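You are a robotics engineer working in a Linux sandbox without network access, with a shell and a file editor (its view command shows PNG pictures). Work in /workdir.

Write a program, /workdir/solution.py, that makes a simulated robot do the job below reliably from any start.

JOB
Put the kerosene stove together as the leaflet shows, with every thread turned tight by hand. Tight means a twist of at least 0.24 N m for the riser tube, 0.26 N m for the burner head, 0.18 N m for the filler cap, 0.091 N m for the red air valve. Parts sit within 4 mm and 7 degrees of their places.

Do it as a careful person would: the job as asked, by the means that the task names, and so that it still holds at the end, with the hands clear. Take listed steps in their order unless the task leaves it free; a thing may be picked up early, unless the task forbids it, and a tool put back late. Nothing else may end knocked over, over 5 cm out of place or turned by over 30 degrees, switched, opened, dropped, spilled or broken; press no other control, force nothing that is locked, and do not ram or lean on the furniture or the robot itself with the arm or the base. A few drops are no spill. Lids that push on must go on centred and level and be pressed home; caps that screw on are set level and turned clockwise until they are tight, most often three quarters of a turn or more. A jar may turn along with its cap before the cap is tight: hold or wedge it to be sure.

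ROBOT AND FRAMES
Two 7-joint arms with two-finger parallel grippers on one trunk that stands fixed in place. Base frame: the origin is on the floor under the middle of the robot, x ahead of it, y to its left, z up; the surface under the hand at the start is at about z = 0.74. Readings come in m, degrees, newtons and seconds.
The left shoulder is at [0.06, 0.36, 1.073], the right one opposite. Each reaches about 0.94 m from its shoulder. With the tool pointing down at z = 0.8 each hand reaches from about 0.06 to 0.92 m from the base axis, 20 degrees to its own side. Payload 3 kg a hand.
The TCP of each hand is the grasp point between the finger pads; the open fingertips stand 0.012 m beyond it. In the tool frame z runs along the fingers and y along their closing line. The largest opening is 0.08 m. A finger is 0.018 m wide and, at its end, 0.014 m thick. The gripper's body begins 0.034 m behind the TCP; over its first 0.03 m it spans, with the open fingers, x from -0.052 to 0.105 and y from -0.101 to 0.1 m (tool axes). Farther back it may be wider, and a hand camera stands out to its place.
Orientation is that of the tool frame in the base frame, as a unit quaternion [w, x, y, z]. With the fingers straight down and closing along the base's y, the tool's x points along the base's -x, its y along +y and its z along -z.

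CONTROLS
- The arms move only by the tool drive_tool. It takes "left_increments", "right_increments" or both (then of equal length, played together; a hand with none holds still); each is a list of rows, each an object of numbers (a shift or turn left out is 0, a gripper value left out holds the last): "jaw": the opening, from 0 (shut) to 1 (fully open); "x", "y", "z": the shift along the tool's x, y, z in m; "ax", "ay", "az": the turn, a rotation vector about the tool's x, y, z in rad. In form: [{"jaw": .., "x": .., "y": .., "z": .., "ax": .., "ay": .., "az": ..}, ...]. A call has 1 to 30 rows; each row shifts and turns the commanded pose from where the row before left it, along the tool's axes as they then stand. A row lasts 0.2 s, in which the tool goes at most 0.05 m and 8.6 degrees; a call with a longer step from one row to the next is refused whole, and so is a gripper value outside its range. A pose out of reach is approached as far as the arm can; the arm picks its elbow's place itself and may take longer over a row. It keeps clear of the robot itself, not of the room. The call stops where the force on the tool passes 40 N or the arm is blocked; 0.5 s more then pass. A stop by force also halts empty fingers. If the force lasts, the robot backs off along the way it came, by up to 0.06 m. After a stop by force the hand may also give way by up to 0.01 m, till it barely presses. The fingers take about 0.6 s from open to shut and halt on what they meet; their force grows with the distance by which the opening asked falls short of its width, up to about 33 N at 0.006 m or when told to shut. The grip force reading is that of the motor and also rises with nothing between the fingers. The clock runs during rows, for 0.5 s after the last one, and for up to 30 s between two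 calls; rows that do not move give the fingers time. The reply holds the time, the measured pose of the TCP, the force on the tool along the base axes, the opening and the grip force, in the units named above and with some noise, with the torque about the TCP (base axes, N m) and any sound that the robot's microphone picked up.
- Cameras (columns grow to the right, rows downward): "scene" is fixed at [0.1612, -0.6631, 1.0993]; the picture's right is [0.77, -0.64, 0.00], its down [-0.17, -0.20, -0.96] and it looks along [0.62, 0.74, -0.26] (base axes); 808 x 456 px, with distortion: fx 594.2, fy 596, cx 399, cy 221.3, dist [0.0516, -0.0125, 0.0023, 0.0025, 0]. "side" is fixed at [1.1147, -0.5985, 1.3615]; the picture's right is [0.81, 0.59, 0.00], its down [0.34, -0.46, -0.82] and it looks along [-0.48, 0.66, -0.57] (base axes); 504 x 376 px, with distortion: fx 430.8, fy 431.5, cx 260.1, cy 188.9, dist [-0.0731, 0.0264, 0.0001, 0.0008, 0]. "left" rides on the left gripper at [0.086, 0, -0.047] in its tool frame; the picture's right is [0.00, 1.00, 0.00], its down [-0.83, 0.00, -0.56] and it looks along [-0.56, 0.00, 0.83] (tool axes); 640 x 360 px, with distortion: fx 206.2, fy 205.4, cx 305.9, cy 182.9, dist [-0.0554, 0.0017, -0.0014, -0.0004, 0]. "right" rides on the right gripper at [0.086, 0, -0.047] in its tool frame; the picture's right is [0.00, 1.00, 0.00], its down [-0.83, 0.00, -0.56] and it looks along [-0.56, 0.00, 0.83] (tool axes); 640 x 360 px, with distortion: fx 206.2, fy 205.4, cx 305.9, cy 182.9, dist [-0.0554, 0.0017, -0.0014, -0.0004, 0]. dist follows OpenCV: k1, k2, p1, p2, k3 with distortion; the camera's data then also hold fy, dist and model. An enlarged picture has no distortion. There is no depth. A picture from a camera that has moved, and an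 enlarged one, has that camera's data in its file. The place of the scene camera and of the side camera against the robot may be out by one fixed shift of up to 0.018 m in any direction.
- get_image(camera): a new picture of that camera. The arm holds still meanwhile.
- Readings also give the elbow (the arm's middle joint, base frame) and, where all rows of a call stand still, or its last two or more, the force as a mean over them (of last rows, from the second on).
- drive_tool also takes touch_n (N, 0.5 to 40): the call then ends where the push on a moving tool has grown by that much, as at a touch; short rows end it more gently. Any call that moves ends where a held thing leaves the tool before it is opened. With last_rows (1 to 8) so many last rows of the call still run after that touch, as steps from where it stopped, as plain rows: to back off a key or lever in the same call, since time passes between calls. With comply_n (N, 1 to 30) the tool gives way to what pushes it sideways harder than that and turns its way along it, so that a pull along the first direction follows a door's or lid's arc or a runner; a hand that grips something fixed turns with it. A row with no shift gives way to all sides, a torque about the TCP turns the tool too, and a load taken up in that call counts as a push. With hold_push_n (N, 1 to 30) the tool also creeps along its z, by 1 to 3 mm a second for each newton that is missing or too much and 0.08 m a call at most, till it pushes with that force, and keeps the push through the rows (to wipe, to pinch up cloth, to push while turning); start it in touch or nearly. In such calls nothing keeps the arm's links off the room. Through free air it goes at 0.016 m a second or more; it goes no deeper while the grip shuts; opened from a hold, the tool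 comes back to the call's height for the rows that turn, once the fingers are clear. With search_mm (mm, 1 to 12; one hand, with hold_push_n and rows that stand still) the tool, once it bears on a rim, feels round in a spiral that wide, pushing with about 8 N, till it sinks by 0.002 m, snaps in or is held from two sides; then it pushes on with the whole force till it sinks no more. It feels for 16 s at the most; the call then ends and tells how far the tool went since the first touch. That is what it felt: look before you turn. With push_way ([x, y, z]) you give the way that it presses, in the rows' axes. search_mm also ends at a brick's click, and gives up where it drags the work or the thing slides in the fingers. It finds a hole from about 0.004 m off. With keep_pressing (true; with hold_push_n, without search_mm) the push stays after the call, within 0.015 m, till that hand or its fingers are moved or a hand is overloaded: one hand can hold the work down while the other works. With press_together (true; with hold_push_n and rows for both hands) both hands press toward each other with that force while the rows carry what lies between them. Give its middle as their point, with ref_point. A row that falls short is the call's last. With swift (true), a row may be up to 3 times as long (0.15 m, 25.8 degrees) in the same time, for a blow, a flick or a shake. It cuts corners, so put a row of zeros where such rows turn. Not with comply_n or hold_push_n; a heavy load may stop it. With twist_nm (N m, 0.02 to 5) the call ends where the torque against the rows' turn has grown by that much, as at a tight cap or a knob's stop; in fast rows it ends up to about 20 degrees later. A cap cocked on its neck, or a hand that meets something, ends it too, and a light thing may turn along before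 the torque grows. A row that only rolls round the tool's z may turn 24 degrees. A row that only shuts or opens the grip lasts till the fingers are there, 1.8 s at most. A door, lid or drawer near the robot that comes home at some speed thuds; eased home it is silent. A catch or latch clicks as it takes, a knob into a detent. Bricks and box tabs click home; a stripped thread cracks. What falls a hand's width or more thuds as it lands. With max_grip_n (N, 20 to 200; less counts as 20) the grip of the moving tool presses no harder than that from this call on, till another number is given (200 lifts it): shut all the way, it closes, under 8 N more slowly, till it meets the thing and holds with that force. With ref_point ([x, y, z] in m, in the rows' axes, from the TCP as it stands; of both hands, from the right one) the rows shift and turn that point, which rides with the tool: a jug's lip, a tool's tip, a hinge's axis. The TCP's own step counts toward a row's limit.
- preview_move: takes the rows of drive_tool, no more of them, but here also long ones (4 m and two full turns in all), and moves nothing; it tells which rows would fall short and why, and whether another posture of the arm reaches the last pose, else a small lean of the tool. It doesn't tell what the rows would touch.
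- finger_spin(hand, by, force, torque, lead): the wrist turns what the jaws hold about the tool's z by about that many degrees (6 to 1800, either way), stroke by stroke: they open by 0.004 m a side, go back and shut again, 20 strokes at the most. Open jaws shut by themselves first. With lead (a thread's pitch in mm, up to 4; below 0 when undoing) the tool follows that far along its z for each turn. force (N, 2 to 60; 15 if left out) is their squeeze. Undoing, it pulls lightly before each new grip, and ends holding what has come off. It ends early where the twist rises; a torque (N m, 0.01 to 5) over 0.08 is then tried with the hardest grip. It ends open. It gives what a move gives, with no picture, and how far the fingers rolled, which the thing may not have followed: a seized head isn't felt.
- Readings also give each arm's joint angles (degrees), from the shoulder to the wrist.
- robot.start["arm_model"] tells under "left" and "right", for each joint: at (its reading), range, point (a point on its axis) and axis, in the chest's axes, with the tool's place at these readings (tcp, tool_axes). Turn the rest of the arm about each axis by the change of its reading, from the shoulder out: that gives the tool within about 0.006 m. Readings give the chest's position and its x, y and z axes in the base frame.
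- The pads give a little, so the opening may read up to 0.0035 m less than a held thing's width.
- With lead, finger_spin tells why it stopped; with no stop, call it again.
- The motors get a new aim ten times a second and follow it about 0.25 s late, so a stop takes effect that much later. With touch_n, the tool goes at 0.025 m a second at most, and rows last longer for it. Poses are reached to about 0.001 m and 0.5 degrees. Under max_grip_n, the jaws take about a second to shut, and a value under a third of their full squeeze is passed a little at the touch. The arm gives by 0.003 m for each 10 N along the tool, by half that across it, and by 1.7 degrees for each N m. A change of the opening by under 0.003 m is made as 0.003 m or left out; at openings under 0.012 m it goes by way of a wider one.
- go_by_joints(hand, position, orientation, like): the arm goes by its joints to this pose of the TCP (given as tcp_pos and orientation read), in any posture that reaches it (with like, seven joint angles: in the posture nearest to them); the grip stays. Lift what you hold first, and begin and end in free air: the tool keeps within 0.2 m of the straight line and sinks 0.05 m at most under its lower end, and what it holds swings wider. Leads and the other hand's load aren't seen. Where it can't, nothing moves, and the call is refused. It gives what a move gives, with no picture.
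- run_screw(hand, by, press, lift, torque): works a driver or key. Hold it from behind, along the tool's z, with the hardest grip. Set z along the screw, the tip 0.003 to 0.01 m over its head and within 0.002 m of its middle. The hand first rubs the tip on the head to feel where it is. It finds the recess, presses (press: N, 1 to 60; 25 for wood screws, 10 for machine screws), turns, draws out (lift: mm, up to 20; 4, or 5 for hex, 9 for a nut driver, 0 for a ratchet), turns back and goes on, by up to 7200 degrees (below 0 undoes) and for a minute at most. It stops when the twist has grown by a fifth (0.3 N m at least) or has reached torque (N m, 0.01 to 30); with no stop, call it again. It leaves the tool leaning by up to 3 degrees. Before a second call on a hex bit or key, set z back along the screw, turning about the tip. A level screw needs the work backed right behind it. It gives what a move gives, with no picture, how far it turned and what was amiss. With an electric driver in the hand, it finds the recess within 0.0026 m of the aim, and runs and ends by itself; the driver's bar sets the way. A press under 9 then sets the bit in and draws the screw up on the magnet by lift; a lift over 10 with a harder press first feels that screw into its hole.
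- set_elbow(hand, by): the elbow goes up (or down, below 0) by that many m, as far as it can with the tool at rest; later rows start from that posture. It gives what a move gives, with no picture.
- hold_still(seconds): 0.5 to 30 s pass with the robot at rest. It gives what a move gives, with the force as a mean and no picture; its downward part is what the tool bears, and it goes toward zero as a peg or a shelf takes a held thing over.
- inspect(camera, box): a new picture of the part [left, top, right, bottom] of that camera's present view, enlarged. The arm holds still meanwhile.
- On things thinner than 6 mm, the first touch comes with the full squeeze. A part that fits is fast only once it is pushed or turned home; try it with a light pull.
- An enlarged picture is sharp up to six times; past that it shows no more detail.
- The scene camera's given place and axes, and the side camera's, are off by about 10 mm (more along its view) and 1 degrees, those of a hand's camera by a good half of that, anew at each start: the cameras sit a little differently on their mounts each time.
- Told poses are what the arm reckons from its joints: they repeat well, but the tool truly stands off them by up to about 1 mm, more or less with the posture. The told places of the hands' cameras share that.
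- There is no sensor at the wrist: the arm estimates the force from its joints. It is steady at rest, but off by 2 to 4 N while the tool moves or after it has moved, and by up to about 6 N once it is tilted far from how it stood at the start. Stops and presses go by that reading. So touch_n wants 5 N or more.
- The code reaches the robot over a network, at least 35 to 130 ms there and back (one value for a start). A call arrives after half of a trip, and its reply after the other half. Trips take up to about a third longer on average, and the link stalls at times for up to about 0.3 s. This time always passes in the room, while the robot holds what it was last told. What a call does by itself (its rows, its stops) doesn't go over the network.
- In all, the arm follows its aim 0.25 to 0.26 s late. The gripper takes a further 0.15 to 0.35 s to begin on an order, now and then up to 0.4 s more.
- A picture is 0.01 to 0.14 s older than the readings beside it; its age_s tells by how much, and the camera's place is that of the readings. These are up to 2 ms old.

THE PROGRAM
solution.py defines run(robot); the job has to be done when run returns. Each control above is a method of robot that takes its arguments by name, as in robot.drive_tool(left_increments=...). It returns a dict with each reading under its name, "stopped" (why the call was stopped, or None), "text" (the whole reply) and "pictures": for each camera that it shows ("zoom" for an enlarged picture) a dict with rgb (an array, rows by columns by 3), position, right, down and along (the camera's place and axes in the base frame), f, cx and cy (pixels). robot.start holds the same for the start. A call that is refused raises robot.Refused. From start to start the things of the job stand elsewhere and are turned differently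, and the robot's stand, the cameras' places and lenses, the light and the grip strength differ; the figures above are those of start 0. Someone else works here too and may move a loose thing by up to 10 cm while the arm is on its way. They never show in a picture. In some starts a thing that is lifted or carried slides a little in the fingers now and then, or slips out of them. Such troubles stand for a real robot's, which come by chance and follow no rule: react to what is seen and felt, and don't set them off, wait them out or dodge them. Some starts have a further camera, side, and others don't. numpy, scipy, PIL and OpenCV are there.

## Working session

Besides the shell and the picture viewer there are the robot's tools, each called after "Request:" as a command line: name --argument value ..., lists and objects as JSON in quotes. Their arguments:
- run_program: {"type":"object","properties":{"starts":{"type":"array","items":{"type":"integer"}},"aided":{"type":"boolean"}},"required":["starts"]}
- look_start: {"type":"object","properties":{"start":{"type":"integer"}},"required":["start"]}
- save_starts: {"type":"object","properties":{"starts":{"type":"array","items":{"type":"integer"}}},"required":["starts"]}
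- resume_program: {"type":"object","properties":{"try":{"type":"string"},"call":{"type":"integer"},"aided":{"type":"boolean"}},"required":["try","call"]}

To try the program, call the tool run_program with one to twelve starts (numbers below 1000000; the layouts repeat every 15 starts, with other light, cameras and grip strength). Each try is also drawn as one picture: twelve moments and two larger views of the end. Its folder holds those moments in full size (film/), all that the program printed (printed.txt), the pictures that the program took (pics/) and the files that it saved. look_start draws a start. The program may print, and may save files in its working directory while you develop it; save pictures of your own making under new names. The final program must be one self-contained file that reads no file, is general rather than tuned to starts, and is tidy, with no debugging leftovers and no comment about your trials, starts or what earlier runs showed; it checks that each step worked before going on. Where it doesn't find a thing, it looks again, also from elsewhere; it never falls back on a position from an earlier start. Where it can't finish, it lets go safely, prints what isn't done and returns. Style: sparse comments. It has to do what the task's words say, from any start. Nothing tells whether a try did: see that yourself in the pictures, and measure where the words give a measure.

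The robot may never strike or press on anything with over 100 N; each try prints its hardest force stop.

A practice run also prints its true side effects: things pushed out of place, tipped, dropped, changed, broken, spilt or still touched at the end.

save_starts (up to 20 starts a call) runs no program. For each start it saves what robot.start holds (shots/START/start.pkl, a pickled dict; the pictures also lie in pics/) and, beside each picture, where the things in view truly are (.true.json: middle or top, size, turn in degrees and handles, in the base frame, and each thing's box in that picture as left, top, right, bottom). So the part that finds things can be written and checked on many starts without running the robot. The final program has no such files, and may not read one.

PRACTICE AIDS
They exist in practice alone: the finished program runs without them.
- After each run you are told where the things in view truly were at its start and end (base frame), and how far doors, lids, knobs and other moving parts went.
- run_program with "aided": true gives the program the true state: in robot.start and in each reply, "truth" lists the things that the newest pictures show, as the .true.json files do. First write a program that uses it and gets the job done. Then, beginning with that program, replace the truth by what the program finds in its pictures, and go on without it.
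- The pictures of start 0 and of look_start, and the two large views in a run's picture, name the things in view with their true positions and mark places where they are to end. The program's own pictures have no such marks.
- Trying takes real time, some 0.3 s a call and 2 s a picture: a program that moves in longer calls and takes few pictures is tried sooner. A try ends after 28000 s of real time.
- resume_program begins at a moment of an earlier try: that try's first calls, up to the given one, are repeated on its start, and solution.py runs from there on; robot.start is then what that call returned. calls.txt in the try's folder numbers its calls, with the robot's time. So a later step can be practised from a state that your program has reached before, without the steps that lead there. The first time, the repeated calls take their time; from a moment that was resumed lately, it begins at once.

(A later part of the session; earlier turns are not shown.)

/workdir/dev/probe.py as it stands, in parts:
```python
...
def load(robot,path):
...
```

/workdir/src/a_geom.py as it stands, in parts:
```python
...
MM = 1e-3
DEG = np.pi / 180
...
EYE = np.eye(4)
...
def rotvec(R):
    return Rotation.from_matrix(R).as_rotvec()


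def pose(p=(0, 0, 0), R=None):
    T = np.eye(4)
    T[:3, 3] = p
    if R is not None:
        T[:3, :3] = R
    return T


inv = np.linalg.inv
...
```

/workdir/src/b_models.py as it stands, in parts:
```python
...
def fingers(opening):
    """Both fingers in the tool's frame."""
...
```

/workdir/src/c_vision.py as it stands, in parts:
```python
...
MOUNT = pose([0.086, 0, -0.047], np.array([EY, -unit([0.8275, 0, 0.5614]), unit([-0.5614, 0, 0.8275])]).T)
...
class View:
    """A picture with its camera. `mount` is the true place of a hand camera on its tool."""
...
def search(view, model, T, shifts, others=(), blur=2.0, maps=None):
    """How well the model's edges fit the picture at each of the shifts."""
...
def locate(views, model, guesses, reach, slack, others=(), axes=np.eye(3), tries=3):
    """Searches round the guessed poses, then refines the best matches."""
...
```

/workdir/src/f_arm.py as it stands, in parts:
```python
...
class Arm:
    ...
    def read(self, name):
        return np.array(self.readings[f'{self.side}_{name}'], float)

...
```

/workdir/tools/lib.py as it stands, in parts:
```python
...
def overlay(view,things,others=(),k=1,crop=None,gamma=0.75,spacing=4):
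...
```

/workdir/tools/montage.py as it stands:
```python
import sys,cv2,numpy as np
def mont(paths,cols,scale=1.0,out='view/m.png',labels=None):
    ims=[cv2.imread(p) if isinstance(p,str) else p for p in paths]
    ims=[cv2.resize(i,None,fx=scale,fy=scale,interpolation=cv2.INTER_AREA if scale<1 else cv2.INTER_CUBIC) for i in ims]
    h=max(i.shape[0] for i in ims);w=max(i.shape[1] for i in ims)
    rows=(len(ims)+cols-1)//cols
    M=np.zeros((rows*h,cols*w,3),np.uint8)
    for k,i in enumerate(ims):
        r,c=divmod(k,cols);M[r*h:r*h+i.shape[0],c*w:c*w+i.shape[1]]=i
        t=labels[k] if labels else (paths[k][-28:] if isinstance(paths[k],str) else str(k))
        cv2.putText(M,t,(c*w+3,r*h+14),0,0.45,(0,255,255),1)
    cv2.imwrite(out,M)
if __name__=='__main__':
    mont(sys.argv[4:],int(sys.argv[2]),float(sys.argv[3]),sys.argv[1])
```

```bash
cd /workdir; cat src/c_vision.py
```

```text
# ---------------------------------------------------------------- measuring in pictures

MOUNT = pose([0.086, 0, -0.047], np.array([EY, -unit([0.8275, 0, 0.5614]), unit([-0.5614, 0, 0.8275])]).T)
WAYS = 8

# hues as a line through (red, blue) tones, their spread, and the darkest and lightest tone; all relative to the table
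PAINTS = {
    'table': ([(-0.05, 0), (0.06, 0)], 0.055, -1.1, 0.6),
    'black': ([(0.14, 0.02), (0.33, 0.05)], 0.08, -3, -0.3),
    'grey': ([(0.22, 0), (0.35, 0.03)], 0.07, -0.45, 2),
    'steel': ([(0, 0), (0.35, 0.03), (0.25, -0.05), (0.6, -0.4)], 0.07, -1.0, 2),
    'blue': ([(-0.33, 0.27), (-0.1, 0.15), (-0.15, 0.3), (0.12, 0.19)], 0.07, -2, 1),
    'brass': ([(0.12, -0.35), (0.17, -0.7), (0.4, -0.65), (0.35, -0.3), (0.55, -0.8), (0.8, -1.6)], 0.11, -2, 2),
    'brown': ([(0.42, -0.24), (0.6, -0.4), (0.8, -0.65)], 0.1, -2, 0.3),
    'wood': ([(0.48, -0.27), (0.55, -0.4)], 0.08, -1.3, 0.5),
    'copper': ([(0.35, -0.12), (0.8, -0.36), (1.3, -0.8)], 0.11, -2, 2),
    'red': ([(0.65, 0.03), (1.0, -0.02), (1.45, -0.1)], 0.13, -2, 1),
    'paper': ([(0.25, 0.05), (0.35, -0.05), (0.45, -0.3)], 0.1, -0.5, 2),
}


class View:
    """A picture with its camera. `mount` is the true place of a hand camera on its tool."""

    def __init__(self, picture, mount=MOUNT):
        axes = Rotation.from_matrix(np.array([picture[k] for k in ('right', 'down', 'along')]).T).as_matrix()
        self.tool = pose(picture['position'], axes) @ inv(MOUNT)
        self.T = self.tool @ mount
        self.rgb = np.ascontiguousarray(picture['rgb'][..., :3])
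        self.size = np.array(self.rgb.shape[1::-1])
        self.f = np.array([picture['f'], picture.get('fy', picture['f'])], float)
        self.c = np.array([picture['cx'], picture['cy']], float)
        self.dist = np.array(picture.get('dist', np.zeros(5)), float)
        self.slopes = self.maps = None
        self.blinds = []  # the hand itself
        self.table_tone = np.zeros(3)

    @property
    def eye(self):
        return self.T[:3, 3]

    def project(self, points):
        return lens_project(apply(inv(self.T), points), self.f, self.c, self.dist)

    def rays(self, pixels):
        K = np.array([[self.f[0], 0, self.c[0]], [0, self.f[1], self.c[1]], [0, 0, 1]])
        flat = cv2.undistortPoints(np.asarray(pixels, float).reshape(-1, 1, 2), K, self.dist)[:, 0]
        return unit(np.c_[flat, np.ones(len(flat))]) @ self.T[:3, :3].T

    def on_level(self, pixels, z):
        rays = self.rays(pixels)
        return self.eye + rays * ((z - self.eye[2]) / np.minimum(rays[:, 2], -1e-3))[:, None]

    def inside(self, pixels, margin=3):
        return ((pixels > margin) & (pixels < self.size - 1 - margin)).all(-1)

    def pixel_size(self, point):
        return max(abs((point - self.eye) @ self.T[:3, 2]), 0.02) / self.f[0]

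    def tones(self):
        """Logarithms of the brightness, of red over green and of blue over green."""
        r, g, b = cv2.split(np.log(cv2.GaussianBlur(self.rgb.astype(np.float32), (0, 0), 0.8) + 6))
        return cv2.merge([(r + g + b) / 3, r - g, b - g])

    def likeness(self, paint):
        """From 0 to 1: how much each pixel looks like the paint."""
        hues, spread, darkest, lightest = PAINTS[paint]
        light, u, v = np.moveaxis(self.tones - self.table_tone.astype(np.float32), -1, 0)
        chart = np.full((400, 400), 255, np.uint8)
        cv2.polylines(chart, [np.int32(np.array(hues) * 100 + 200)], False, 0)
        chart = np.exp(-0.5 * (cv2.distanceTransform(chart, cv2.DIST_L2, 5) / (100 * spread)) ** 2)
        near = cv2.remap(chart, u * 100 + 200, v * 100 + 200, cv2.INTER_LINEAR, borderMode=cv2.BORDER_REPLICATE)
        return near * np.clip(1 + 4 * np.minimum(light - darkest, lightest - light), 0, 1)

    def gradients(self):
        if self.slopes is None:
            r, g, b = cv2.split((self.rgb.astype(np.float32) / 255) ** 0.75 * 255)
            planes = [cv2.GaussianBlur(p, (0, 0), s) for p, s in
                      (((r + g + b) / 3, 0.9), ((r - g) * 0.9, 1.3), ((r + g - 2 * b) * 0.4, 1.3))]
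            self.slopes = [cv2.Sobel(cv2.merge(planes), cv2.CV_32F, dx, 1 - dx, scale=1 / 8) for dx in (1, 0)]
            self.grain = max(0.8, 2.2 * float(np.percentile(norm(self.slopes[0][::3, ::3]), 40)))
        return self.slopes

    def strength(self, ridge):
        ridge = np.maximum(ridge, 0)
        return ridge / (ridge + self.grain)

    def edge_maps(self, blur):
        """For each direction a map of how near a sharp edge across it is, less the clutter round about."""
        if self.maps is None:
            gx, gy = self.gradients()
            self.maps = []
            for k in range(WAYS):
                c, s = np.float32(np.cos(k * np.pi / WAYS)), np.float32(np.sin(k * np.pi / WAYS))
                across, along = norm(gx * c + gy * s), norm(gy * c - gx * s)
                self.maps.append(self.strength(across - cv2.GaussianBlur(across, (0, 0), 3) - 0.7 * along - 0.2 * self.grain))
        near = [cv2.GaussianBlur(m, (0, 0), blur) for m in self.maps]
        return np.array([(m - 0.7 * cv2.GaussianBlur(m, (0, 0), 3 * blur + 2)) * blur for m in near])

    def crossings(self, pixels, normals, reach):
        """The three strongest edges along each normal: their offsets and strengths."""
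        s = np.arange(-reach - 5, reach + 5.1, 0.5)
        tangents = normals[:, ::-1] * [1, -1]
        slopes = [0, 0]
        for aside in (-1.5, 0, 1.5):
            at = ((pixels + aside * tangents)[:, None] + s[:, None] * normals[:, None]).astype(np.float32)
            for k, g in enumerate(self.gradients()):
                slopes[k] = slopes[k] + cv2.remap(g, at, None, cv2.INTER_LINEAR, borderMode=cv2.BORDER_REPLICATE) / 3
        across, along = (norm(slopes[0] * v[:, :1, None] + slopes[1] * v[:, 1:, None]) for v in (normals, tangents))
        ridge = across - cv2.GaussianBlur(across, (31, 1), 6, sigmaY=0.01)
        left, mid, right = ridge[:, :-2], ridge[:, 1:-1], ridge[:, 2:]
        peak = (mid > left) & (mid >= right) & (np.abs(s[1:-1]) <= reach)
        strength = peak * self.strength(mid - 0.5 * along[:, 1:-1] - 0.2 * self.grain)
        offset = s[1:-1] + 0.25 * (left - right) / np.minimum(left - 2 * mid + right, -1e-9) * peak
        best = np.argsort(-strength, 1)[:, :3]
        return np.take_along_axis(offset, best, 1), np.take_along_axis(strength, best, 1)


def lens_project(local, f, c, dist):
    depth = np.maximum(local[..., 2], 1e-3)
    x, y = local[..., 0] / depth, local[..., 1] / depth
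    if dist.any():
        r2 = np.minimum(x * x + y * y, 5.0)
        g = 1 + dist[0] * r2 + dist[1] * r2 ** 2
        x, y = (x * g + 2 * dist[2] * x * y + dist[3] * (r2 + 2 * x * x),
                y * g + dist[2] * (r2 + 2 * y * y) + 2 * dist[3] * x * y)
    return np.stack([x, y], -1) * f + c


def hidden(points, eye, things):
    rays = unit(eye - points)
    out = np.zeros(len(points), bool)
    for model, T in things:
        out |= model.hit(apply(inv(T), points), rays @ T[:3, :3])[0] < norm(eye - points)
    return out


def outline(view, model, T, others=(), spacing=5):
    """The model's visible edge points, with their pixels and their normals in the picture."""
    step = spacing * view.pixel_size(apply(T, model.centre))
    points, tangents, outward, keep = model.edges(apply(inv(T), view.eye), step)
    points, tangents, outward = apply(T, points[keep]), tangents[keep] @ T[:3, :3].T, outward[keep] @ T[:3, :3].T
    pixels = view.project(points)
    keep = view.inside(pixels)
    keep[keep] = ~hidden(points[keep] + 0.15 * MM * outward[keep], view.eye, [(model, T), *others, *view.blinds])
    points, pixels = points[keep], pixels[keep]
    along = unit(view.project(points + 0.1 * MM * tangents[keep]) - pixels)
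    return points, pixels, along[:, ::-1] * [1, -1]


def ways(normals):
    return np.round(np.arctan2(normals[:, 1], normals[:, 0]) * WAYS / np.pi).astype(int) % WAYS


def search(view, model, T, shifts, others=(), blur=2.0, maps=None):
    """How well the model's edges fit the picture at each of the shifts."""
    points, _, normals = outline(view, model, T, others)
    if len(points) < 10:
        return np.zeros(len(shifts))
    some = slice(None, None, len(points) // 250 + 1)
    maps = view.edge_maps(blur) if maps is None else maps
    scores = []
    for part in np.array_split(shifts, len(shifts) // 2000 + 1):
        pixels = view.project(points[some] + part[:, None])
        u, v = np.moveaxis(np.clip(np.round(pixels), 0, view.size - 1).astype(int), -1, 0)
        scores.append((maps[ways(normals[some]), v, u] * view.inside(pixels, 0)).mean(1))
    return np.concatenate(scores)


def grid(reach, step, axes=np.eye(3)):
    ticks = [np.arange(-int(r / step), int(r / step) + 1) * step for r in reach]
    return np.stack(np.meshgrid(*ticks, indexing='ij'), -1).reshape(-1, 3) @ axes.T


def refine(views, model, T, slack, others=(), axes=np.eye(3), prior=None, widths=(3, 2, 1.3, 1)):
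    """Fits the pose to the edges. `slack`: how far it may shift along and turn about the axes, from the prior."""
    prior = T if prior is None else prior
    about = apply(prior, model.centre)
    stiffness = np.diag(1 / np.asarray(slack, float) ** 2)
    quality = 0.0
    for width in widths:
        rows, centre = [], apply(T, model.centre)
        for view in views:
            points, pixels, normals = outline(view, model, T, others)
            if len(points) >= 10:
                grad = np.stack([((view.project(points + 1e-5 * a) - pixels) * normals).sum(1) / 1e-5 for a in np.eye(3)], 1)
                rows.append((np.c_[grad @ axes, np.cross(points - centre, grad) @ axes],
                             *view.crossings(pixels, normals, 3 * width + 1)))
        if not rows:
            return T, 0.0
        J, offsets, strengths = map(np.concatenate, zip(*rows))
        drift = np.r_[(centre - about) @ axes, rotvec(T[:3, :3] @ prior[:3, :3].T) @ axes]
        x = np.zeros(6)
        for _ in range(5):
            like = strengths * np.exp(-0.5 * ((offsets - (J @ x)[:, None]) / width) ** 2)
            like /= like.sum(1, keepdims=True) + 0.25
            weight = min(1.0, 120 * len(rows) / len(J)) / width ** 2
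            x = np.linalg.solve(weight * (J.T * like.sum(1)) @ J + stiffness,
                                weight * J.T @ (like * offsets).sum(1) - stiffness @ drift)
        quality = (strengths * np.exp(-0.5 * ((offsets - (J @ x)[:, None]) / 1.2) ** 2)).max(1).mean()
        T = shifted(turned(T, axes @ x[3:], centre), axes @ x[:3])
    return T, float(quality)


def locate(views, model, guesses, reach, slack, others=(), axes=np.eye(3), tries=3):
    """Searches round the guessed poses, then refines the best matches."""
    size = min(v.pixel_size(apply(guesses[0], model.centre)) for v in views)
    cells = np.prod([2 * r / size for r in reach if r > 0]) ** (1 / np.count_nonzero(reach))
    blur = float(np.clip(cells / (70 if np.count_nonzero(reach) < 3 else 22), 1.5, 6))
    shifts = grid(reach, blur * size, axes)
    maps = [v.edge_maps(blur) for v in views]
    found = []
    for guess in guesses:
        scores = sum(search(v, model, guess, shifts, others, maps=m) for v, m in zip(views, maps))
        for _ in range(tries):
            k = scores.argmax()
            found.append((scores[k], shifted(guess, shifts[k])))
            scores[norm(shifts - shifts[k]) < 3.5 * blur * size] = -1
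    found.sort(key=lambda f: -f[0])
    widths = (max(2.5, 1.3 * blur), 2, 1.3, 1)
    return max((refine(views, model, T, slack, others, axes, widths=widths) for _, T in found[:tries]), key=lambda f: f[1])


def best_third(view, model, T, slack, others):
    """Fits a thing that looks much the same after a third of a turn."""
    return max((refine([view], model, T @ spin(a * DEG), slack, others) for a in (0, 120, 240)), key=lambda f: f[1])


def sample(view, model, T, count=250):
    """Evenly spread points of the model as the camera sees it, their paints and the pixels that each stands for."""
    corners = view.project(apply(T, list(itertools.product(*zip(model.low, model.high)))))
    low, high = np.clip([corners.min(0), corners.max(0)], -view.size, 2 * view.size)
    step = max(np.sqrt(np.prod(high - low) / (3 * count)), 0.5)
    pixels = np.mgrid[low[0]:high[0] + step:step, low[1]:high[1] + step:step].reshape(2, -1).T
    rays = view.rays(pixels)
    distance, which = model.hit(apply(inv(T), view.eye), rays @ T[:3, :3])
    on = which >= 0
    return view.eye + rays[on] * distance[on, None], np.array([s.paint for s in model.solids])[which[on]], step ** 2


def lookup(view, image, points, outside=0.0):
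    pixels = view.project(points)
    u, v = np.moveaxis(np.clip(np.round(pixels), 0, view.size - 1).astype(int), -1, 0)
    return np.where(view.inside(pixels, 0), image[v, u], outside)


def covered(view, things, step=3):
    """Mask of the pixels in which one of the things is."""
    pixels = np.mgrid[step // 2:view.size[1]:step, step // 2:view.size[0]:step][::-1].transpose(1, 2, 0)
    rays = view.rays(pixels)
    mask = np.zeros(len(rays), np.uint8)
    for model, T in things:
        mask[np.isfinite(model.hit(apply(inv(T), view.eye), rays @ T[:3, :3])[0])] = 1
    return cv2.resize(mask.reshape(pixels.shape[:2]), tuple(view.size), interpolation=cv2.INTER_NEAREST)


def disc(radius):
    return cv2.getStructuringElement(cv2.MORPH_ELLIPSE, (2 * int(radius) + 1,) * 2)


def grown(mask, pixels):
    return cv2.dilate(np.uint8(mask), disc(pixels)) > 0


def colour_fit(view, model, T, others=()):
    """The share of the model that is in view, and how well the colours there agree with it."""
    points, paints, _ = sample(view, model, T)
    seen = view.inside(view.project(points)) & ~hidden(points, view.eye, [*others, *view.blinds])
    if seen.sum() < 5:
        return 0.0, 0.0
    agree = sum(lookup(view, view.likeness(p), points[seen & (paints == p)]).sum() for p in set(paints[seen]))
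    return seen.mean(), agree / seen.sum()


def unexplained(view, model, others):
    """For each of the model's paints, a map of how much a pixel speaks for it. Takes the known edges out of the view."""
    known, explained, edges = np.zeros((3, *view.size[::-1]), np.float32)
    solids = [(s, T) for m, T in [*others, *view.blinds] for s in m.solids]
    for paint in {s.paint for s, _ in solids}:
        mask = grown(covered(view, [(Model(s, folds=1), T) for s, T in solids if s.paint == paint]), 2)
        known, explained = np.maximum(known, mask), np.maximum(explained, mask * view.likeness(paint))
    for other, T in [*others, *view.blinds]:
        for pixel in outline(view, other, T, others, 2)[1]:
            cv2.circle(edges, tuple(map(round, pixel)), 2, 1, -1)
    view.edge_maps(1)
    view.maps = [m * (1 - edges) for m in view.maps]
    odd = (1 - view.likeness('table')) * (1 - explained)
    return {s.paint: view.likeness(s.paint) * odd - 0.4 + 0.25 * known for s in model.solids}


def explore(view, model, guesses, reach, others, afloat=lambda T: 0.0):
    """Fits a thing that may lie any way: the best of the guessed poses give rise to ever closer ones.
    `reach`: how many pixels it may be from them; `afloat`: how far a pose is from resting on something."""
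    colours, rng = unexplained(view, model, others), np.random.default_rng(len(guesses))
    layer, (width, height) = {paint: WAYS + k for k, paint in enumerate(colours)}, view.size

    def slide(T, offsets=np.zeros((1, 2), int), hiders=()):
        (_, pixels, normals), (points, paints, area) = outline(view, model, T, hiders), sample(view, model, T, 90)
        seen = view.inside(view.project(points)) & ~hidden(points, view.eye, hiders)
        if len(pixels) < 10 or seen.sum() < 5:
            return -1.0, T
        apart = np.unique(pixels // 5, axis=0, return_index=True)[1]
        some, scores, scale = apart[::len(apart) // 130 + 1], 0, view.pixel_size(apply(T, model.centre)) / model.radius
        for layers, at, weight in ((ways(normals[some]), pixels[some], np.sqrt(5 * len(apart) * scale)),
                                   ([layer[p] for p in paints[seen]], view.project(points[seen]),
                                    0.8 * np.sqrt(area * seen.sum()) * scale)):
            cells = np.ravel_multi_index((layers, *np.int32(at + view.size).T[::-1]), maps.shape)
            scores = scores + weight * maps.ravel()[cells + (offsets @ [1, 3 * width])[:, None]].mean(1)
        centre = view.project(apply(T, model.centre))
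        return scores.max(), turned(T, swing(*view.rays([centre, centre + offsets[scores.argmax()]])), view.eye)

    def merit(T):
        return slide(T, hiders=[*others, *view.blinds])[0] - 8 * max(afloat(T) - 0.08 * spread, 0)

    for spread in np.array([12, 7, 4, 2]) * DEG:
        blur = float(np.clip(model.radius * spread / view.pixel_size(apply(guesses[0], model.centre)) / 4, 1.5, 5))
        maps = np.pad(np.float32([*view.edge_maps(blur), *colours.values()]), [(0, 0), (height, height), (width, width)])
        offsets = np.int32(grid([*reach, 0], 1.5 * blur)[:, :2])
        slid = sorted((slide(T, offsets) for T in guesses), key=lambda found: -found[0])
        best = []
        for T in sorted((T for _, T in slid[:30 + len(slid) // 6]), key=merit, reverse=True):
            if len(best) < 8 and all(norm(apply(T - B, [model.low, model.high] * EZ)).max() > spread * model.radius for B in best):
                best.append(T)
        guesses, reach = list(best), [5 * blur] * 2
        for T in best * 18:
            centre = apply(T, model.centre)
            T = turned(T @ spin(rng.uniform(0, 2 * np.pi) * (rng.random() < 0.3)), rng.normal(0, spread / 2, 3), centre)
            guesses.append(shifted(T, (centre - view.eye) * rng.normal(0, spread / 4)))
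    slack = [0.1 * model.radius + 3 * MM] * 3 + [0.1] * 3
    return max((refine([view], model, T, slack, others, widths=(4, 3, 2, 1.3, 1)) for T in best), key=lambda f: merit(f[0]) + f[1] / 2)


def tumbled(view, model, top, count=800):
    """Poses of all kinds in the middle of the picture: on the table, or on something no higher than `top`."""
    rng, out = np.random.default_rng(count), []
    for R in Rotation.from_quat(rng.normal(size=(count, 4))).as_matrix():
        z = max(TABLE, TABLE + (top - TABLE) * rng.uniform(-0.6, 1)) - ((model.corners - model.centre) @ R[2]).min()
        out.append(pose(view.on_level([view.size / 2], min(z, view.eye[2] - 0.08))[0] - R @ model.centre, R))
    return out
```

```bash
cd /workdir; ls runs/031_start80/pics | sort -n | head -12 | tr '\n' ' '; cat runs/031_start80/pics/$(ls runs/031_start80/pics | sort -n | grep zoom.json | head -1); cat > /tmp/zs.py <<'E'
import glob,re,numpy as np
for f in sorted(glob.glob('runs/02[89]_*/log.txt')+glob.glob('runs/03[12]_*/log.txt')):
    cal={};z={'left':[],'right':[]};side=None
    for l in open(f):
        m=re.search(r'calibrated (\w+) (\S+) \[(.*?)\] \[(.*?)\]',l)
        if m: cal[m[1]]=(m[2],m[3])
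        m=re.search(r' take .* (left|right) ',l)
        if m: side=m[1]
        m=re.search(r'measure (strainer|filler cap|plunger|spirit cup|inner flame cap|outer flame cap|wind guard|pan ring) \S+ \S+ \[.*?\] \[(.*?)\]',l)
        if m and side:
            v=float(m[2].split()[2])-740
            if abs(v)<7: z[side].append(v)
    o=[f"{s[0]} {np.median(z[s]) if z[s] else 9:5.1f} ({len(z[s])}) {cal.get(s,('',''))[1]:22s}" for s in z]
    if any(z[s] and abs(np.median(z[s]))>1.0 for s in z): print(f[5:16],*o)
E
python3 /tmp/zs.py
```

```text
000_left.json 000_left.png 000_right.json 000_right.png 000_scene.json 000_scene.png 000_side.json 000_side.png 003_zoom.json 003_zoom.png 007_zoom.json 007_zoom.png {"position": [0.3223, 0.0624, 1.0992], "right": [-0.0, 1.0, -0.0011], "down": [0.826, 0.0007, 0.5636], "along": [0.5636, -0.0008, -0.826], "f": 313.3, "cx": 322.1, "cy": 55.2, "age_s": 0.033}028_start51 l  -1.6 (5) -4.87 -2.52 -5.47      r  -0.1 (4) -0.49 2.6 3.75        
028_start57 l  -0.2 (1) -6.4 4.85 -3.84        r   1.2 (9) 4.59 -4.46 0.65       
028_start67 l  -0.2 (5) 3.01 -3.99 1.94        r  -4.0 (7) 7.06 1.45 -13.65      
031_start76 l  -1.4 (5) 8.63 -2.82 -6.67       r  -0.6 (2) -9.39 4.56 2.82       
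031_start80 l  -4.5 (7) 9.59 3.94 -12.07       r   0.4 (9) 1.09 -3.77 1.26       
031_start86 l  -0.1 (5) 5.94 -2.95 -8.28       r   1.5 (7) -3.84 0.65 -0.6       
```

```bash
cd /workdir; cat dev/t_any.py | head -14; ls runs/031_start80/pics | sort -n | grep zoom.png | head -7 | tr '\n' ' '; head -16 runs/031_start80/calls.txt
```

```text
exec(open('/workdir/dev/offline.py').read())
def pic(run,name,job,side,opening=0.08):
    d=json.load(open(f'{run}/pics/{name}.json')); d['rgb']=cv2.imread(f'{run}/pics/{name}.png')[:,:,::-1]
    a=job.arms[side]; v=View(d,a.mount); v.table_tone=a.table_tone; v.blinds=[(hand_in_view(opening),v.tool)]; return v
if __name__=='__main__':
    run='/workdir/runs/029_start66'; cks=sorted(glob.glob(run+'/ck/*.pkl'),key=lambda p:int(p.split('/')[-1][:-4]))
    job=from_ck([c for c in cks if int(c.split('/')[-1][:-4])<983][-1]); w=job.world
    w.tank.T=pickle.load(open(run+'/v/124.pkl','rb'))['others'][2][1]; w.forget(w.ring); ims=[]
    for name in sys.argv[1:]:
        v=pic(run,name,job,'left' if int(name.split('_')[0])<1095 else 'right'); t=time.time()
        T,e=explore(v,PAN_RING,tumbled(v,PAN_RING),v.size/2,w.solids())
        print(name,round(e,2),np.round(colour_fit(v,PAN_RING,T,w.solids()),2),apply(T,PAN_RING.centre)/MM,T[:3,2],round(time.time()-t,1),(apply(T,PAN_RING.cloud)[:,2].min()-TABLE)/MM); ims.append(overlay(v,[(PAN_RING,T)],w.solids()))
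        pickle.dump(T,open('/tmp/ring66.pkl','wb'))
    mont(ims,2,1.0,'/workdir/view/m.png',sys.argv[1:])
003_zoom.png 007_zoom.png 008_zoom.png 011_zoom.png 015_zoom.png 016_zoom.png 028_zoom.png 1 1.2 s drive_tool
2 2.3 s drive_tool
3 2.4 s inspect
4 4.1 s drive_tool
5 5.2 s drive_tool
6 5.4 s inspect
7 5.5 s inspect
8 7.4 s drive_tool
9 8.5 s drive_tool
10 8.7 s inspect
11 10.3 s drive_tool
12 11.4 s drive_tool
13 11.5 s inspect
14 11.7 s inspect
15 13.2 s go_by_joints
16 14.6 s go_by_joints
```

```bash
cd /workdir; cat > dev/t_cal.py <<'E'
exec(open('/workdir/tools/lib.py').read())
def cal_views(run,side):
    names=sorted(glob.glob(f'/workdir/runs/{run}/pics/0[01]*_zoom.png'))[:6][3*(side=='right'):][:3]; out=[]
    for n in names:
        d=json.load(open(n[:-3]+'json')); d['rgb']=cv2.imread(n)[:,:,::-1]; out.append(View(d))
    return out
if __name__=='__main__':
  ims=[]
  for run,side in [a.split(':') for a in sys.argv[1:]]:
    V=cal_views(run,side); mount=MOUNT
    for opening,reach,views in ((0.04,12*MM,V[:1]),(0.08,2*MM,V[1:]),(0.08,6*MM,V[1:])):
        for v in views: v.T=mount
        F,q=locate(views,fingers(opening),[EYE],np.array([1,1,2])*reach,[reach]*3+[1.2*DEG]*3,axes=MOUNT[:3,:3],tries=5)
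        mount=inv(F)@mount; print(run,side,opening,round(q,2),(mount-MOUNT)[:3,3]/MM,rotvec(mount[:3,:3]@MOUNT[:3,:3].T)/DEG)
        if reach!=6*MM:
            for v in views: v.T=mount; ims.append(overlay(v,[(fingers(opening),EYE)],spacing=7))
  mont(ims,3,0.7,'/workdir/view/m1.png',['']*len(ims))
E
python3 dev/t_cal.py 031_start80:left 028_start67:right
```

```text
031_start80 left 0.04 0.56 [  9.55   4.09 -12.24] [-0.18 -0.15 -0.11]
031_start80 left 0.08 0.53 [  9.59   3.94 -12.07] [-0.22 -0.2  -0.15]
031_start80 left 0.08 0.53 [  9.59   3.94 -12.07] [-0.22 -0.2  -0.16]
028_start67 right 0.04 0.5 [  7.04   1.15 -13.74] [-0.91  0.37 -0.13]
028_start67 right 0.08 0.48 [  7.06   1.45 -13.65] [-0.85  0.37  0.01]
028_start67 right 0.08 0.48 [  7.06   1.46 -13.66] [-0.85  0.37  0.01]
```

View /workdir/view/m1.png

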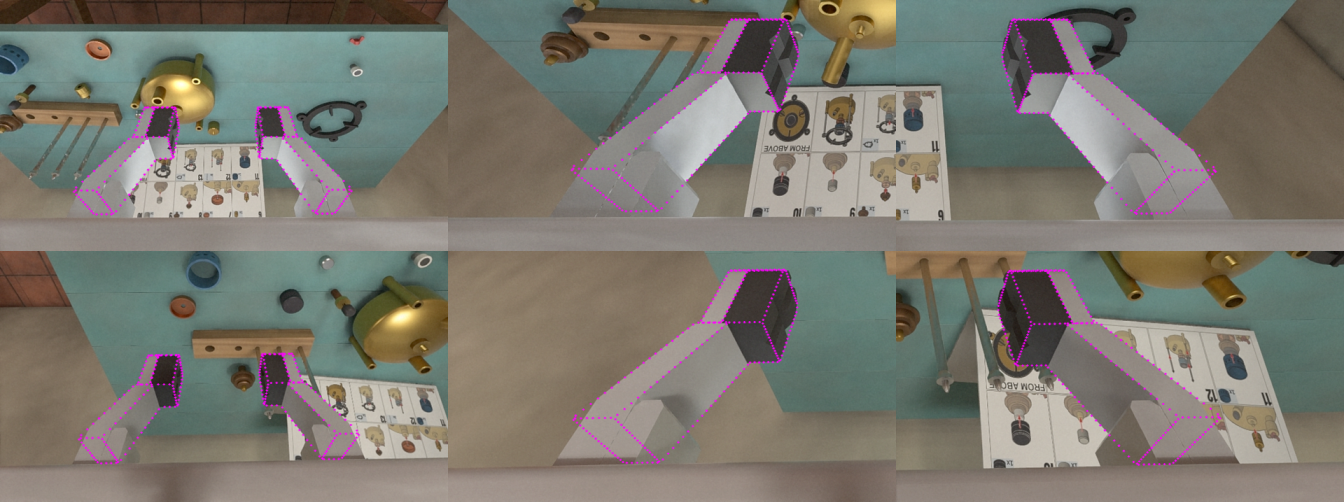

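Request:
save_starts --starts '[80,67,76,51]'

```text
shots/80: start.pkl, pics/000_scene.true.json, pics/000_right.true.json, pics/000_left.true.json, pics/000_side.true.json
shots/67: start.pkl, pics/000_scene.true.json, pics/000_right.true.json, pics/000_left.true.json, pics/000_side.true.json
shots/76: start.pkl, pics/000_scene.true.json, pics/000_right.true.json, pics/000_left.true.json, pics/000_side.true.json
shots/51: start.pkl, pics/000_scene.true.json, pics/000_right.true.json, pics/000_left.true.json, pics/000_side.true.json
```

```bash
cd /workdir; cat > /tmp/m.py <<'E'
exec(open('/workdir/tools/lib.py').read())
for n in [0,1,2,3,5,80,67,76,51]:
    s=pickle.load(open(f'/workdir/shots/{n}/start.pkl','rb')); o=[]
    for side in('left','right'):
        p=s['pictures'][side]; T=pose(s[side+'_tcp_pos'],Rotation.from_quat(np.roll(s[side+'_orientation'],-1)).as_matrix())
        M=inv(T)@View(p).T; o+=[(M-MOUNT)[:3,3]/MM,rotvec(M[:3,:3]@MOUNT[:3,:3].T)/DEG,round(p['f'])]
    print(n,*o,s['chest position'],s['left_tcp_pos'])
E
python3 /tmp/m.py
```

```text
0 [0.3  0.73 0.1 ] [-0.08 -0.02  0.1 ] 206 [-1.3  0.2 -0.2] [-0.06 -0.    0.08] 206 [0.0001, -0.0, 1.0732] [0.5545, 0.1786, 1.0173]
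1 [0.49 1.37 0.37] [-0.04 -0.06  0.02] 206 [-1.   0.1 -0.4] [-0.05 -0.07 -0.05] 206 [-0.0001, -0.0, 1.0732] [0.5793, 0.2197, 1.1047]
2 [-1.   -0.83 -0.2 ] [ 0.   -0.06  0.03] 206 [ 0.4  -0.65 -0.57] [ 0.04 -0.02 -0.04] 206 [0.0001, 0.0002, 1.073] [0.5314, 0.1432, 1.1106]
3 [-0.8   1.23  0.47] [-0.05 -0.08 -0.07] 206 [-0.7 -0.7 -0. ] [-0.04 -0.05 -0.02] 206 [0.0, 0.0, 1.0731] [0.5402, 0.2214, 1.0859]
5 [-0.29  0.9   0.13] [ 0.01  0.09 -0.06] 206 [-0.8  -0.23 -0.2 ] [-0.01  0.04  0.02] 206 [0.0, 0.0, 1.073] [0.6219, 0.203, 1.0442]
80 [-2.4  0.6  4.7] [ 0.05 -0.14 -0.02] 206 [-1.   0.6 -0.3] [ 0.06 -0.17 -0.01] 206 [-0.0001, 0.0001, 1.073] [0.4059, 0.062, 1.0568]
67 [-1.2 -1.1  0.2] [ 0.07 -0.06 -0.07] 206 [-2.9 -0.6  5. ] [ 0.05 -0.1  -0.09] 206 [0.0, 0.0001, 1.073] [0.6108, 0.285, 1.1036]
76 [-1.21  1.4   0.57] [ 0.08 -0.14 -0.05] 206 [-0.5  -1.21 -0.1 ] [ 0.11 -0.11 -0.07] 206 [0.0001, -0.0, 1.0729] [0.6205, 0.1972, 1.067]
51 [ 3.6 -0.8  2. ] [-0.03 -0.12 -0.05] 206 [ 0.2  1.2 -0.2] [-0.02 -0.05  0.01] 206 [-0.0001, 0.0, 1.0729] [0.4853, 0.1816, 1.1154]
```

```bash
cd /workdir; grep -A40 "CHAOS strainer" runs/031_start76/log.txt | grep -v "explore\|None $" | cut -c1-170 | head; grep -A60 "CHAOS strainer" runs/031_start76/log.txt | grep "explore" | cut -c1-170 | head -8;  grep -A32 "CHAOS strainer" runs/031_start82/log.txt | cut -c1-170 | grep -v "None $" | head -24; grep -A22 "CHAOS strainer" runs/031_start85/log.txt | cut -c1-170 | grep -v "None $"
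```

```text
#115 192s/358 CHAOS strainer [653.38 57.85 881.15] tank [673.36 -20.13] 
#119 197s/362 slipped strainer 0.0 
#119 197s/362 MISHAP the strainer slipped out of the fingers 
#255 539s/928 measure strainer 0.07 0.1 [6.22 5.46 -0.11] [587.49 220.34 744.53] [v15]
#218 320s/542 explore strainer 0.44 [0.64 0. ] -3 False [712.46 -52.22 823.5 ] [0.45 0.04 -0.89] [(582, 251, 755, 163)] [v5]
#219 320s/582 explore strainer 0.68 [0.18 0.67] 2 False [933.11 -266.61 750.55] [-0.76 0.01 0.65] [(582, 251, 755, 163)] [v6]
#220 320s/609 explore strainer 0.62 [0.99 0.17] -4 False [766.36 -211.91 772.93] [0.91 -0.02 0.42] [(582, 251, 755, 163)] [v7]
#225 375s/643 explore strainer 0.91 [0.47 0. ] -3 False [810.73 -343.63 760.03] [0.24 0.16 -0.96] [(582, 251, 755, 163)] [v8]
#232 399s/695 explore strainer 0.0 [0. 0.] 33 False [576.33 -38.32 874.22] [-0.45 -0.36 0.81] [(582, 251, 755, 163)] [v9]
#233 399s/734 explore strainer 0.35 [1. 0.84] 15 False [563.75 -279.58 785.99] [0.37 -0.79 -0.48] [(582, 251, 755, 163)] [v10]
#240 449s/789 explore strainer 0.28 [1. 0.85] 4 False [583.85 8.19 815.95] [0.24 0.95 0.19] [(582, 251, 755, 163)] [v11]
#241 449s/833 explore strainer 0.78 [0.39 0.03] -3 False [810.67 -397.39 771.73] [1. 0.08 0. ] [(582, 251, 755, 163)] [v12]
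#278 467s/742 CHAOS strainer [666.41 155.11 902.55] tank [704.83 90.67] 
#282 472s/746 slipped strainer 0.0 
#282 472s/746 MISHAP the strainer slipped out of the fingers 
#336 543s/829 blob [861.63 269.38] 83 ('strainer', 1.51, ([858.05, 273.54, 749.21]), 0) 
#336 543s/830 take strainer left 0.63 pitch 10 [-0.56 0. 23.65] lean 10 10 goal [758.34 100.16 825.28] 0 
#343 560s/849 explore strainer 0.39 [1. 0.6] 14 False [863.5 270.29 737.4 ] [0.02 0. 1. ] [(853, 263, 759, 157)] [v21]
#343 560s/849 measure strainer 0.22 0.56 [-2.52 -2.1 -2.57] [855.63 271.53 735.14] [v22]
#343 560s/849 MISHAP the strainer is not where it should be 
#355 575s/870 blob [861.51 269.15] 78 ('strainer', 1.49, ([857.57, 267.11, 748.63]), 0) 
#355 575s/870 take strainer left 0.63 pitch 10 [-0.56 0. 23.65] lean 10 10 goal [758.34 100.16 825.28] 0 
#362 592s/891 explore strainer 0.38 [1. 0.58] 14 False [863.49 270.48 737.47] [0.02 0. 1. ] [(853, 263, 759, 157)] [v23]
#362 592s/891 measure strainer 0.2 0.56 [-1.66 2.64 -2.41] [855.96 269.67 734.71] [v24]
#362 592s/891 MISHAP the strainer is not where it should be 
#369 602s/902 blob [862.16 269.01] 81 ('strainer', 1.52, ([858.38, 273.55, 748.81]), 0) 
#369 602s/902 take strainer left 0.63 pitch 10 [-0.56 0. 23.65] lean 10 10 goal [758.34 100.16 825.28] 0 
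#376 620s/920 explore strainer 0.39 [1. 0.62] 14 False [863.25 270.31 737.25] [0.02 -0. 1. ] [(853, 263, 759, 157)] [v25]
#376 620s/920 measure strainer 0.22 0.58 [-3.13 -2.08 -2.31] [855.31 271.56 735.01] [v26]
#376 620s/920 MISHAP the strainer is not where it should be 
#376 620s/920 GAVE UP strainer [(853, 263, 759, 157)] 
#376 620s/920 CHECKPOINT return_block 
#383 630s/931 blob [862.4 269.13] 80 ('strainer', 1.51, ([858. , 273.61, 749.02]), 0) 
#383 630s/931 CHECKPOINT carry_out filler cap 
#383 630s/931 take filler cap left 0.36 pitch 0 [0. 0. 17.2] lean 0 0 goal [758.35 100.18 832.68] 0 
#390 647s/946 measure filler cap 0.6 0.89 [-0.14 -0.79 1.38] [686.92 595.97 739.46] [v27]
#111 180s/343 CHAOS strainer [673.51 -36.92 882.1 ] tank [696.07 171.29] 
#112 181s/344 STOP drive_tool None heard: thud 
#115 184s/347 slipped strainer 0.0 
#115 184s/347 MISHAP the strainer slipped out of the fingers 
#139 212s/380 blob [645.53 -75.23] 107 ('strainer', 1.55, ([648.07, -73.81, 748.55]), 0) 
#139 212s/381 take strainer left 0.45 pitch 0 [0. 0. 23.7] lean 0 0 goal [728.34 127.87 826.36] 0 
#146 234s/399 gone strainer [v6]
#147 234s/402 MISHAP something on the table has moved 
```

```bash
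cd /workdir; grep -A45 "CHAOS strainer" runs/031_start85/log.txt | cut -c1-170 | grep -v "None $" | sed -n 9,22p; python3 tools/montage.py view/m1.png 2 0.8 runs/031_start82/v/22.jpg runs/031_start85/v/6.jpg runs/031_start85/v/7.jpg runs/031_start85/v/8.jpg
```

```text
#240 357s/554 blob [572.18 -39.16] 224 ('strainer', 1.6, ([573.41, -39.21, 746.47]), 1) 
#240 357s/554 take strainer left 0.45 pitch 0 [0. 0. 23.7] lean 1 0 goal [728.34 127.87 826.36] 0 
#253 384s/581 explore strainer 0.37 [1. 0.58] 13 False [573.13 -37.83 738.88] [0.02 -0.01 1. ] [(628, -68, 751, 180)] [v7]
#253 384s/581 measure strainer 0.31 0.58 [-0.96 2.06 -5.24] [572.37 -37.2 729.73] [v8]
#255 390s/585 at grasp [0.31 0.03 -0.29] [0.4 1.9 -1.2] 
#256 391s/586 gripped 19.6 21.0 34.9 [0.6 2.1 -0.5] 
#264 402s/616 swung? 0.25 0.26 [v9]
#264 402s/616 in hand strainer 0.25 0.26 [-0.37 0. 2.24] [-0.09 0.56 0. ] [v10]
#266 402s/624 tank 0.48 [0.65 0.66 1.02] [0.06 -0.16 -0.07] [696.72 171.95 740.61] [v11]
#271 413s/633 above [0.08 -0.33 -0.4 ] [-0.1 1.1 -0.5] 
#273 418s/641 inserted 0.9 [0.48 -0.9 0.9 ] [-0.4 1.9 2. ] 
#278 423s/647 fitted strainer 0.39 0.74 [-1.14 -0.45 0.18] 2.0 [v12]
#278 423s/647 CHECKPOINT return_block 
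#278 423s/647 CHECKPOINT carry_out filler cap 
```

View /workdir/view/m1.png

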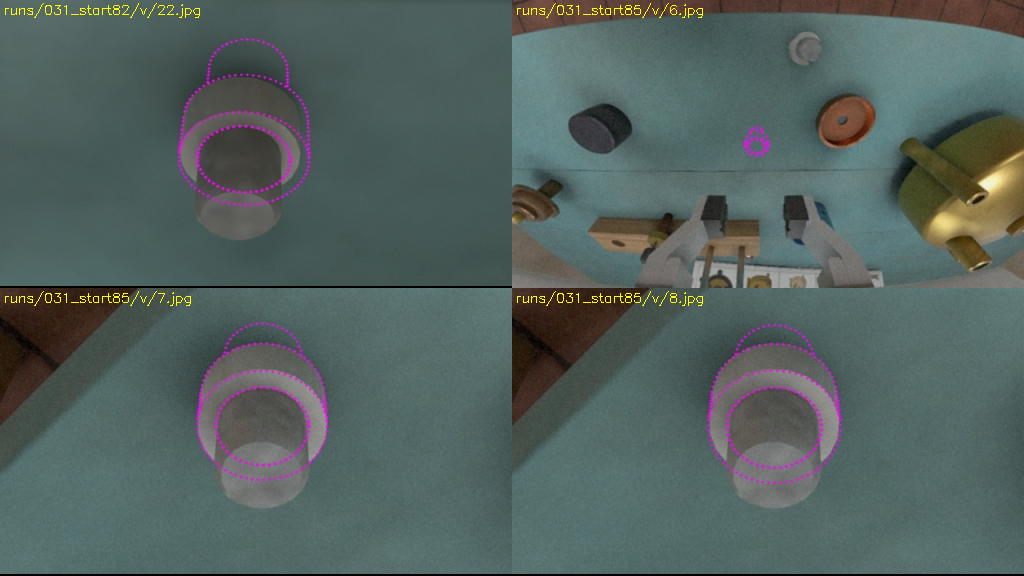

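```bash
cd /workdir; f(){ grep -A$3 "CHAOS $2" runs/031_start$1/log.txt | sed -E 's/ [0-9]+s\/[0-9]+//' | grep -v "None $\|STOP\|slipped" | cut -c1-165; echo; }; f 76 riser 40 | head -14; f 75 riser 60 | head -24; f 77 riser 60 | head -36
```

```text
#1041 CHAOS riser tube [674.69 -7.08 974.57] tank [674.13 -8.19] 
#1075 blob [773.52 138.57] 129 ('riser tube', 1.31, ([765.35, 123.92, 753.63]), 90) 
#1076 make way riser tube ['tank'] 
#1076 shift tank [674.13 -8.19] [689.13 -68.19] -15 [] 
#1076 take tank left 0.83 pitch 0 [0. 0. 94.] lean 0 0 goal [689.13 -68.19 740. ] 0 
#1087 gone riser tube [v89]
#1089 MISHAP something on the table has moved 
#1121 blob [776.08 -150.64] 117 ('riser tube', 1.16, ([768.56, -126.86, 752.5 ]), 91) 
#1122 take riser tube right 4.76 pitch -100 [3.15 0. 15.64] lean 9 10 goal [615.43 195.43 752.85] 90 
#1134 gone riser tube [v90]
#1135 MISHAP something on the table has moved 
#1165 blob [773.3 138.54] 132 ('riser tube', 1.3, ([765.49, 124.35, 753.24]), 90) 
#1166 make way riser tube ['tank'] 
#1166 shift tank [674.13 -8.19] [689.13 -68.19] -15 [] 
#511 CHAOS riser tube [669.56 -85.31 913.3 ] tank [658.27 44.37] 
#605 explore riser tube 0.62 [1. 0.95] -3 False [656.69 34.68 840.33] [0.13 0.45 -0.88] [(314, 1217, 13, 90)] [v53]
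#611 explore riser tube 0.25 [0.9 0.81] -4 False [653.52 37.27 821.39] [-0.03 0.02 -1. ] [(314, 1217, 13, 90)] [v54]
#611 measure riser tube 0.25 0.81 [-3.17 2.59 -18.94] [654.21 36.92 841.97] [v55]
#619 explore riser tube 0.48 [0.91 0.53] 5 False [857.58 -154.59 884.53] [0.38 0.42 -0.82] [(314, 1217, 13, 90)] [v56]
#620 explore riser tube 0.39 [0.91 0.52] 4 False [856.96 -155.11 885.45] [0.37 0.43 -0.82] [(314, 1217, 13, 90)] [v57]
#620 measure riser tube 0.39 0.52 [0.13 0.21 0.08] [850.08 -163.21 901.59] [v58]
#620 take riser tube right 6.05 pitch 140 [-2.06 0. 3.25] lean 19 30 goal [705. -514.36 761.08] 110 
#628 explore riser tube 0.13 [0.95 0.21] 29 False [875.74 -140.62 882.74] [0.22 0.46 -0.86] [(314, 1217, 13, 90)] [v59]
#628 measure riser tube 0.13 0.01 [2.31 0.54 0.3 ] [852.54 -162.82 901.87] [v60]
#628 MISHAP the riser tube is not where it should be 
#724 explore riser tube 0.76 [0.25 0.97] -4 False [633.02 96.12 798.02] [0.44 -0.89 0.15] [(314, 1217, 13, 90)] [v61]
#731 explore riser tube 0.26 [1. 0.15] -2 False [826.17 -65.38 764.67] [-0.16 -0.98 -0.09] [(314, 1217, 13, 90)] [v62]
#738 explore riser tube 0.55 [1. 0.01] 10 False [732.79 178.64 750.44] [-0.19 0.3 -0.94] [(314, 1217, 13, 90)] [v63]
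#739 explore riser tube 0.41 [0.86 0.23] 0 False [815.93 -297.84 783.28] [1. 0.02 -0.01] [(314, 1217, 13, 90)] [v64]
#745 explore riser tube 0.38 [0.83 0.02] -3 False [925.26 203.4 754.78] [0.79 -0.18 -0.59] [(314, 1217, 13, 90)] [v65]
#759 explore riser tube 0.54 [0.44 0.17] -2 False [934.63 33.62 777.01] [-0.31 -0.92 0.25] [(314, 1217, 13, 90)] [v66]
#771 explore riser tube 0.65 [1. 0.95] -2 False [656.12 31.94 845.63] [-0.08 -0.45 0.89] [(314, 1217, 13, 90)] [v67]
#777 explore riser tube 0.33 [0.98 0.86] -4 False [661.56 36.69 834.25] [0.17 -0.36 0.92] [(314, 1217, 13, 90)] [v68]
#777 measure riser tube 0.33 0.86 [5.44 4.75 -11.38] [658. 44.01 815.33] [v69]
#777 take riser tube left 1.02 pitch 0 [0. 0. 32.9] lean 23 0 goal [658.35 44.41 833.75] 0 
#791 explore riser tube 0.32 [0.82 0.96] -3 False [657.03 43.59 829.15] [0.23 0.11 0.97] [(314, 1217, 13, 90)] [v70]
#791 measure riser tube 0.32 0.96 [-4.53 6.89 -5.1 ] [652.31 41.42 809.22] [v71]
#795 at grasp [-0.84 -0.02 -0.36] [0.4 0.7 0.8] 
#445 CHAOS riser tube [708.47 49.06 922.32] tank [707.77 49. ] 
#537 explore riser tube 0.78 [0.21 0.93] -3 False [675.61 17.08 800.89] [-0.25 0.65 -0.72] [(717, 47, 854, 25)] [v52]
#538 explore riser tube 0.36 [1. 0.69] 5 False [890.17 -54.16 869.56] [0.63 -0.04 -0.77] [(717, 47, 854, 25)] [v53]
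#539 explore riser tube 0.3 [1. 0.71] 9 False [896.31 -52.88 863.33] [0.62 -0.11 -0.78] [(717, 47, 854, 25)] [v54]
#539 measure riser tube 0.27 0.71 [1.55 0.35 -1.26] [878.63 -52.37 884.14] [v55]
#544 explore riser tube 0.38 [1. 0.38] 11 False [856.81 -203.5 903.45] [0.31 0.21 -0.93] [(717, 47, 854, 25)] [v56]
#551 explore riser tube 0.4 [1. 0.38] 3 False [976.2 -109.94 812.1 ] [0.42 0.62 -0.67] [(717, 47, 854, 25)] [v57]
#557 explore riser tube 0.74 [1. 0.98] -3 False [716.41 49.46 851.04] [-0.25 0.35 -0.9 ] [(717, 47, 854, 25)] [v58]
#564 explore riser tube 0.45 [1. 0.98] -2 False [713.67 51.35 845.05] [-0.32 0.33 -0.89] [(717, 47, 854, 25)] [v59]
#564 measure riser tube 0.44 0.98 [-1.89 1.45 -4. ] [720.91 43.81 865.3 ] [v60]
#564 take riser tube left 4.66 pitch -120 [5.77 0. -0.4 ] lean 43 30 goal [650.6 255. 752.85] 90 
#578 explore riser tube 0.35 [0.94 0.75] -3 False [709.75 50.15 840.81] [-0.39 0.21 -0.9 ] [(717, 47, 854, 25)] [v61]
#578 measure riser tube 0.35 0.75 [-4.77 -0.76 -6.23] [717.68 45.82 859.32] [v62]
#582 at grasp [-0.14 -0.38 -0.27] [0.9 -0.3 0.2] 
#583 gripped 25.2 25.8 36.0 [0.8 -0.2 0.2] 
#591 in hand riser tube 0.31 0.29 [0.41 -0.05 -0.24] [-0.07 -2.6 0.11] [v63]
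#593 set down 0.9 [-1.1 -1.3 1.8] 
#598 explore riser tube 0.26 [1. 0.77] 0 False [630.21 257.98 753.02] [-1. 0.01 -0.03] [(646, 259, 753, 90)] [v64]
#598 measure riser tube 0.29 0.73 [3.21 2.55 -0.93] [653.92 257.75 751.95] [v65]
#598 take riser tube right 2.1 pitch 40 [-5.06 0. 20.15] lean 50 40 goal [707.71 49.58 834.21] 0 
#612 explore riser tube 0.28 [1. 0.79] 0 False [631.78 259.23 752.8 ] [-1. 0.01 -0.02] [(646, 259, 753, 90)] [v66]
#612 measure riser tube 0.29 0.77 [1.13 1.27 0.71] [655.05 258.96 752.66] [v67]
#614 at grasp [-0.36 0.68 -0.3 ] [-1.7 2.3 1.8] 
#619 gripped 25.2 25.8 35.6 [-1. 2. 2.3] 
#628 in hand riser tube 0.19 0.31 [7.74 0.29 8.07] [0.06 -0.5 -0.05] [v68]
#634 swung? 0.26 0.33 [v69]
#634 in hand riser tube 0.26 0.33 [-1.43 -0.03 1.15] [0.19 0.89 -0.16] [v70]
#636 tank 0.46 [0.89 1.1 -0.69] [0.5 0.17 -0.03] [708.65 50.11 739.82] [v71]
#641 above [0.41 -0.14 -0.12] [2.3 0.2 -0.9] 
#643 inserted 6.3 [-0.26 0.04 6.28] [2. 0.7 -0.1] 
#644 searched -4.5 [0.03 -5. -4.48] [2.2 1.1 0.8] 
#649 swung? 0.25 0.28 [v72]
#649 in hand riser tube 0.25 0.28 [-0.27 -0.04 0.06] [-0.07 -0.15 0.06] [v73]
#651 tank 0.45 [0.07 0.17 -0.1 ] [-0.04 -0.05 0.05] [708.72 50.28 739.72] [v74]
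#653 above [-0.02 0. -0.11] [2.6 1.2 -0.3] 
#655 inserted 6.9 [0.79 0. 6.87] [3.1 0.8 -0.2] 
```

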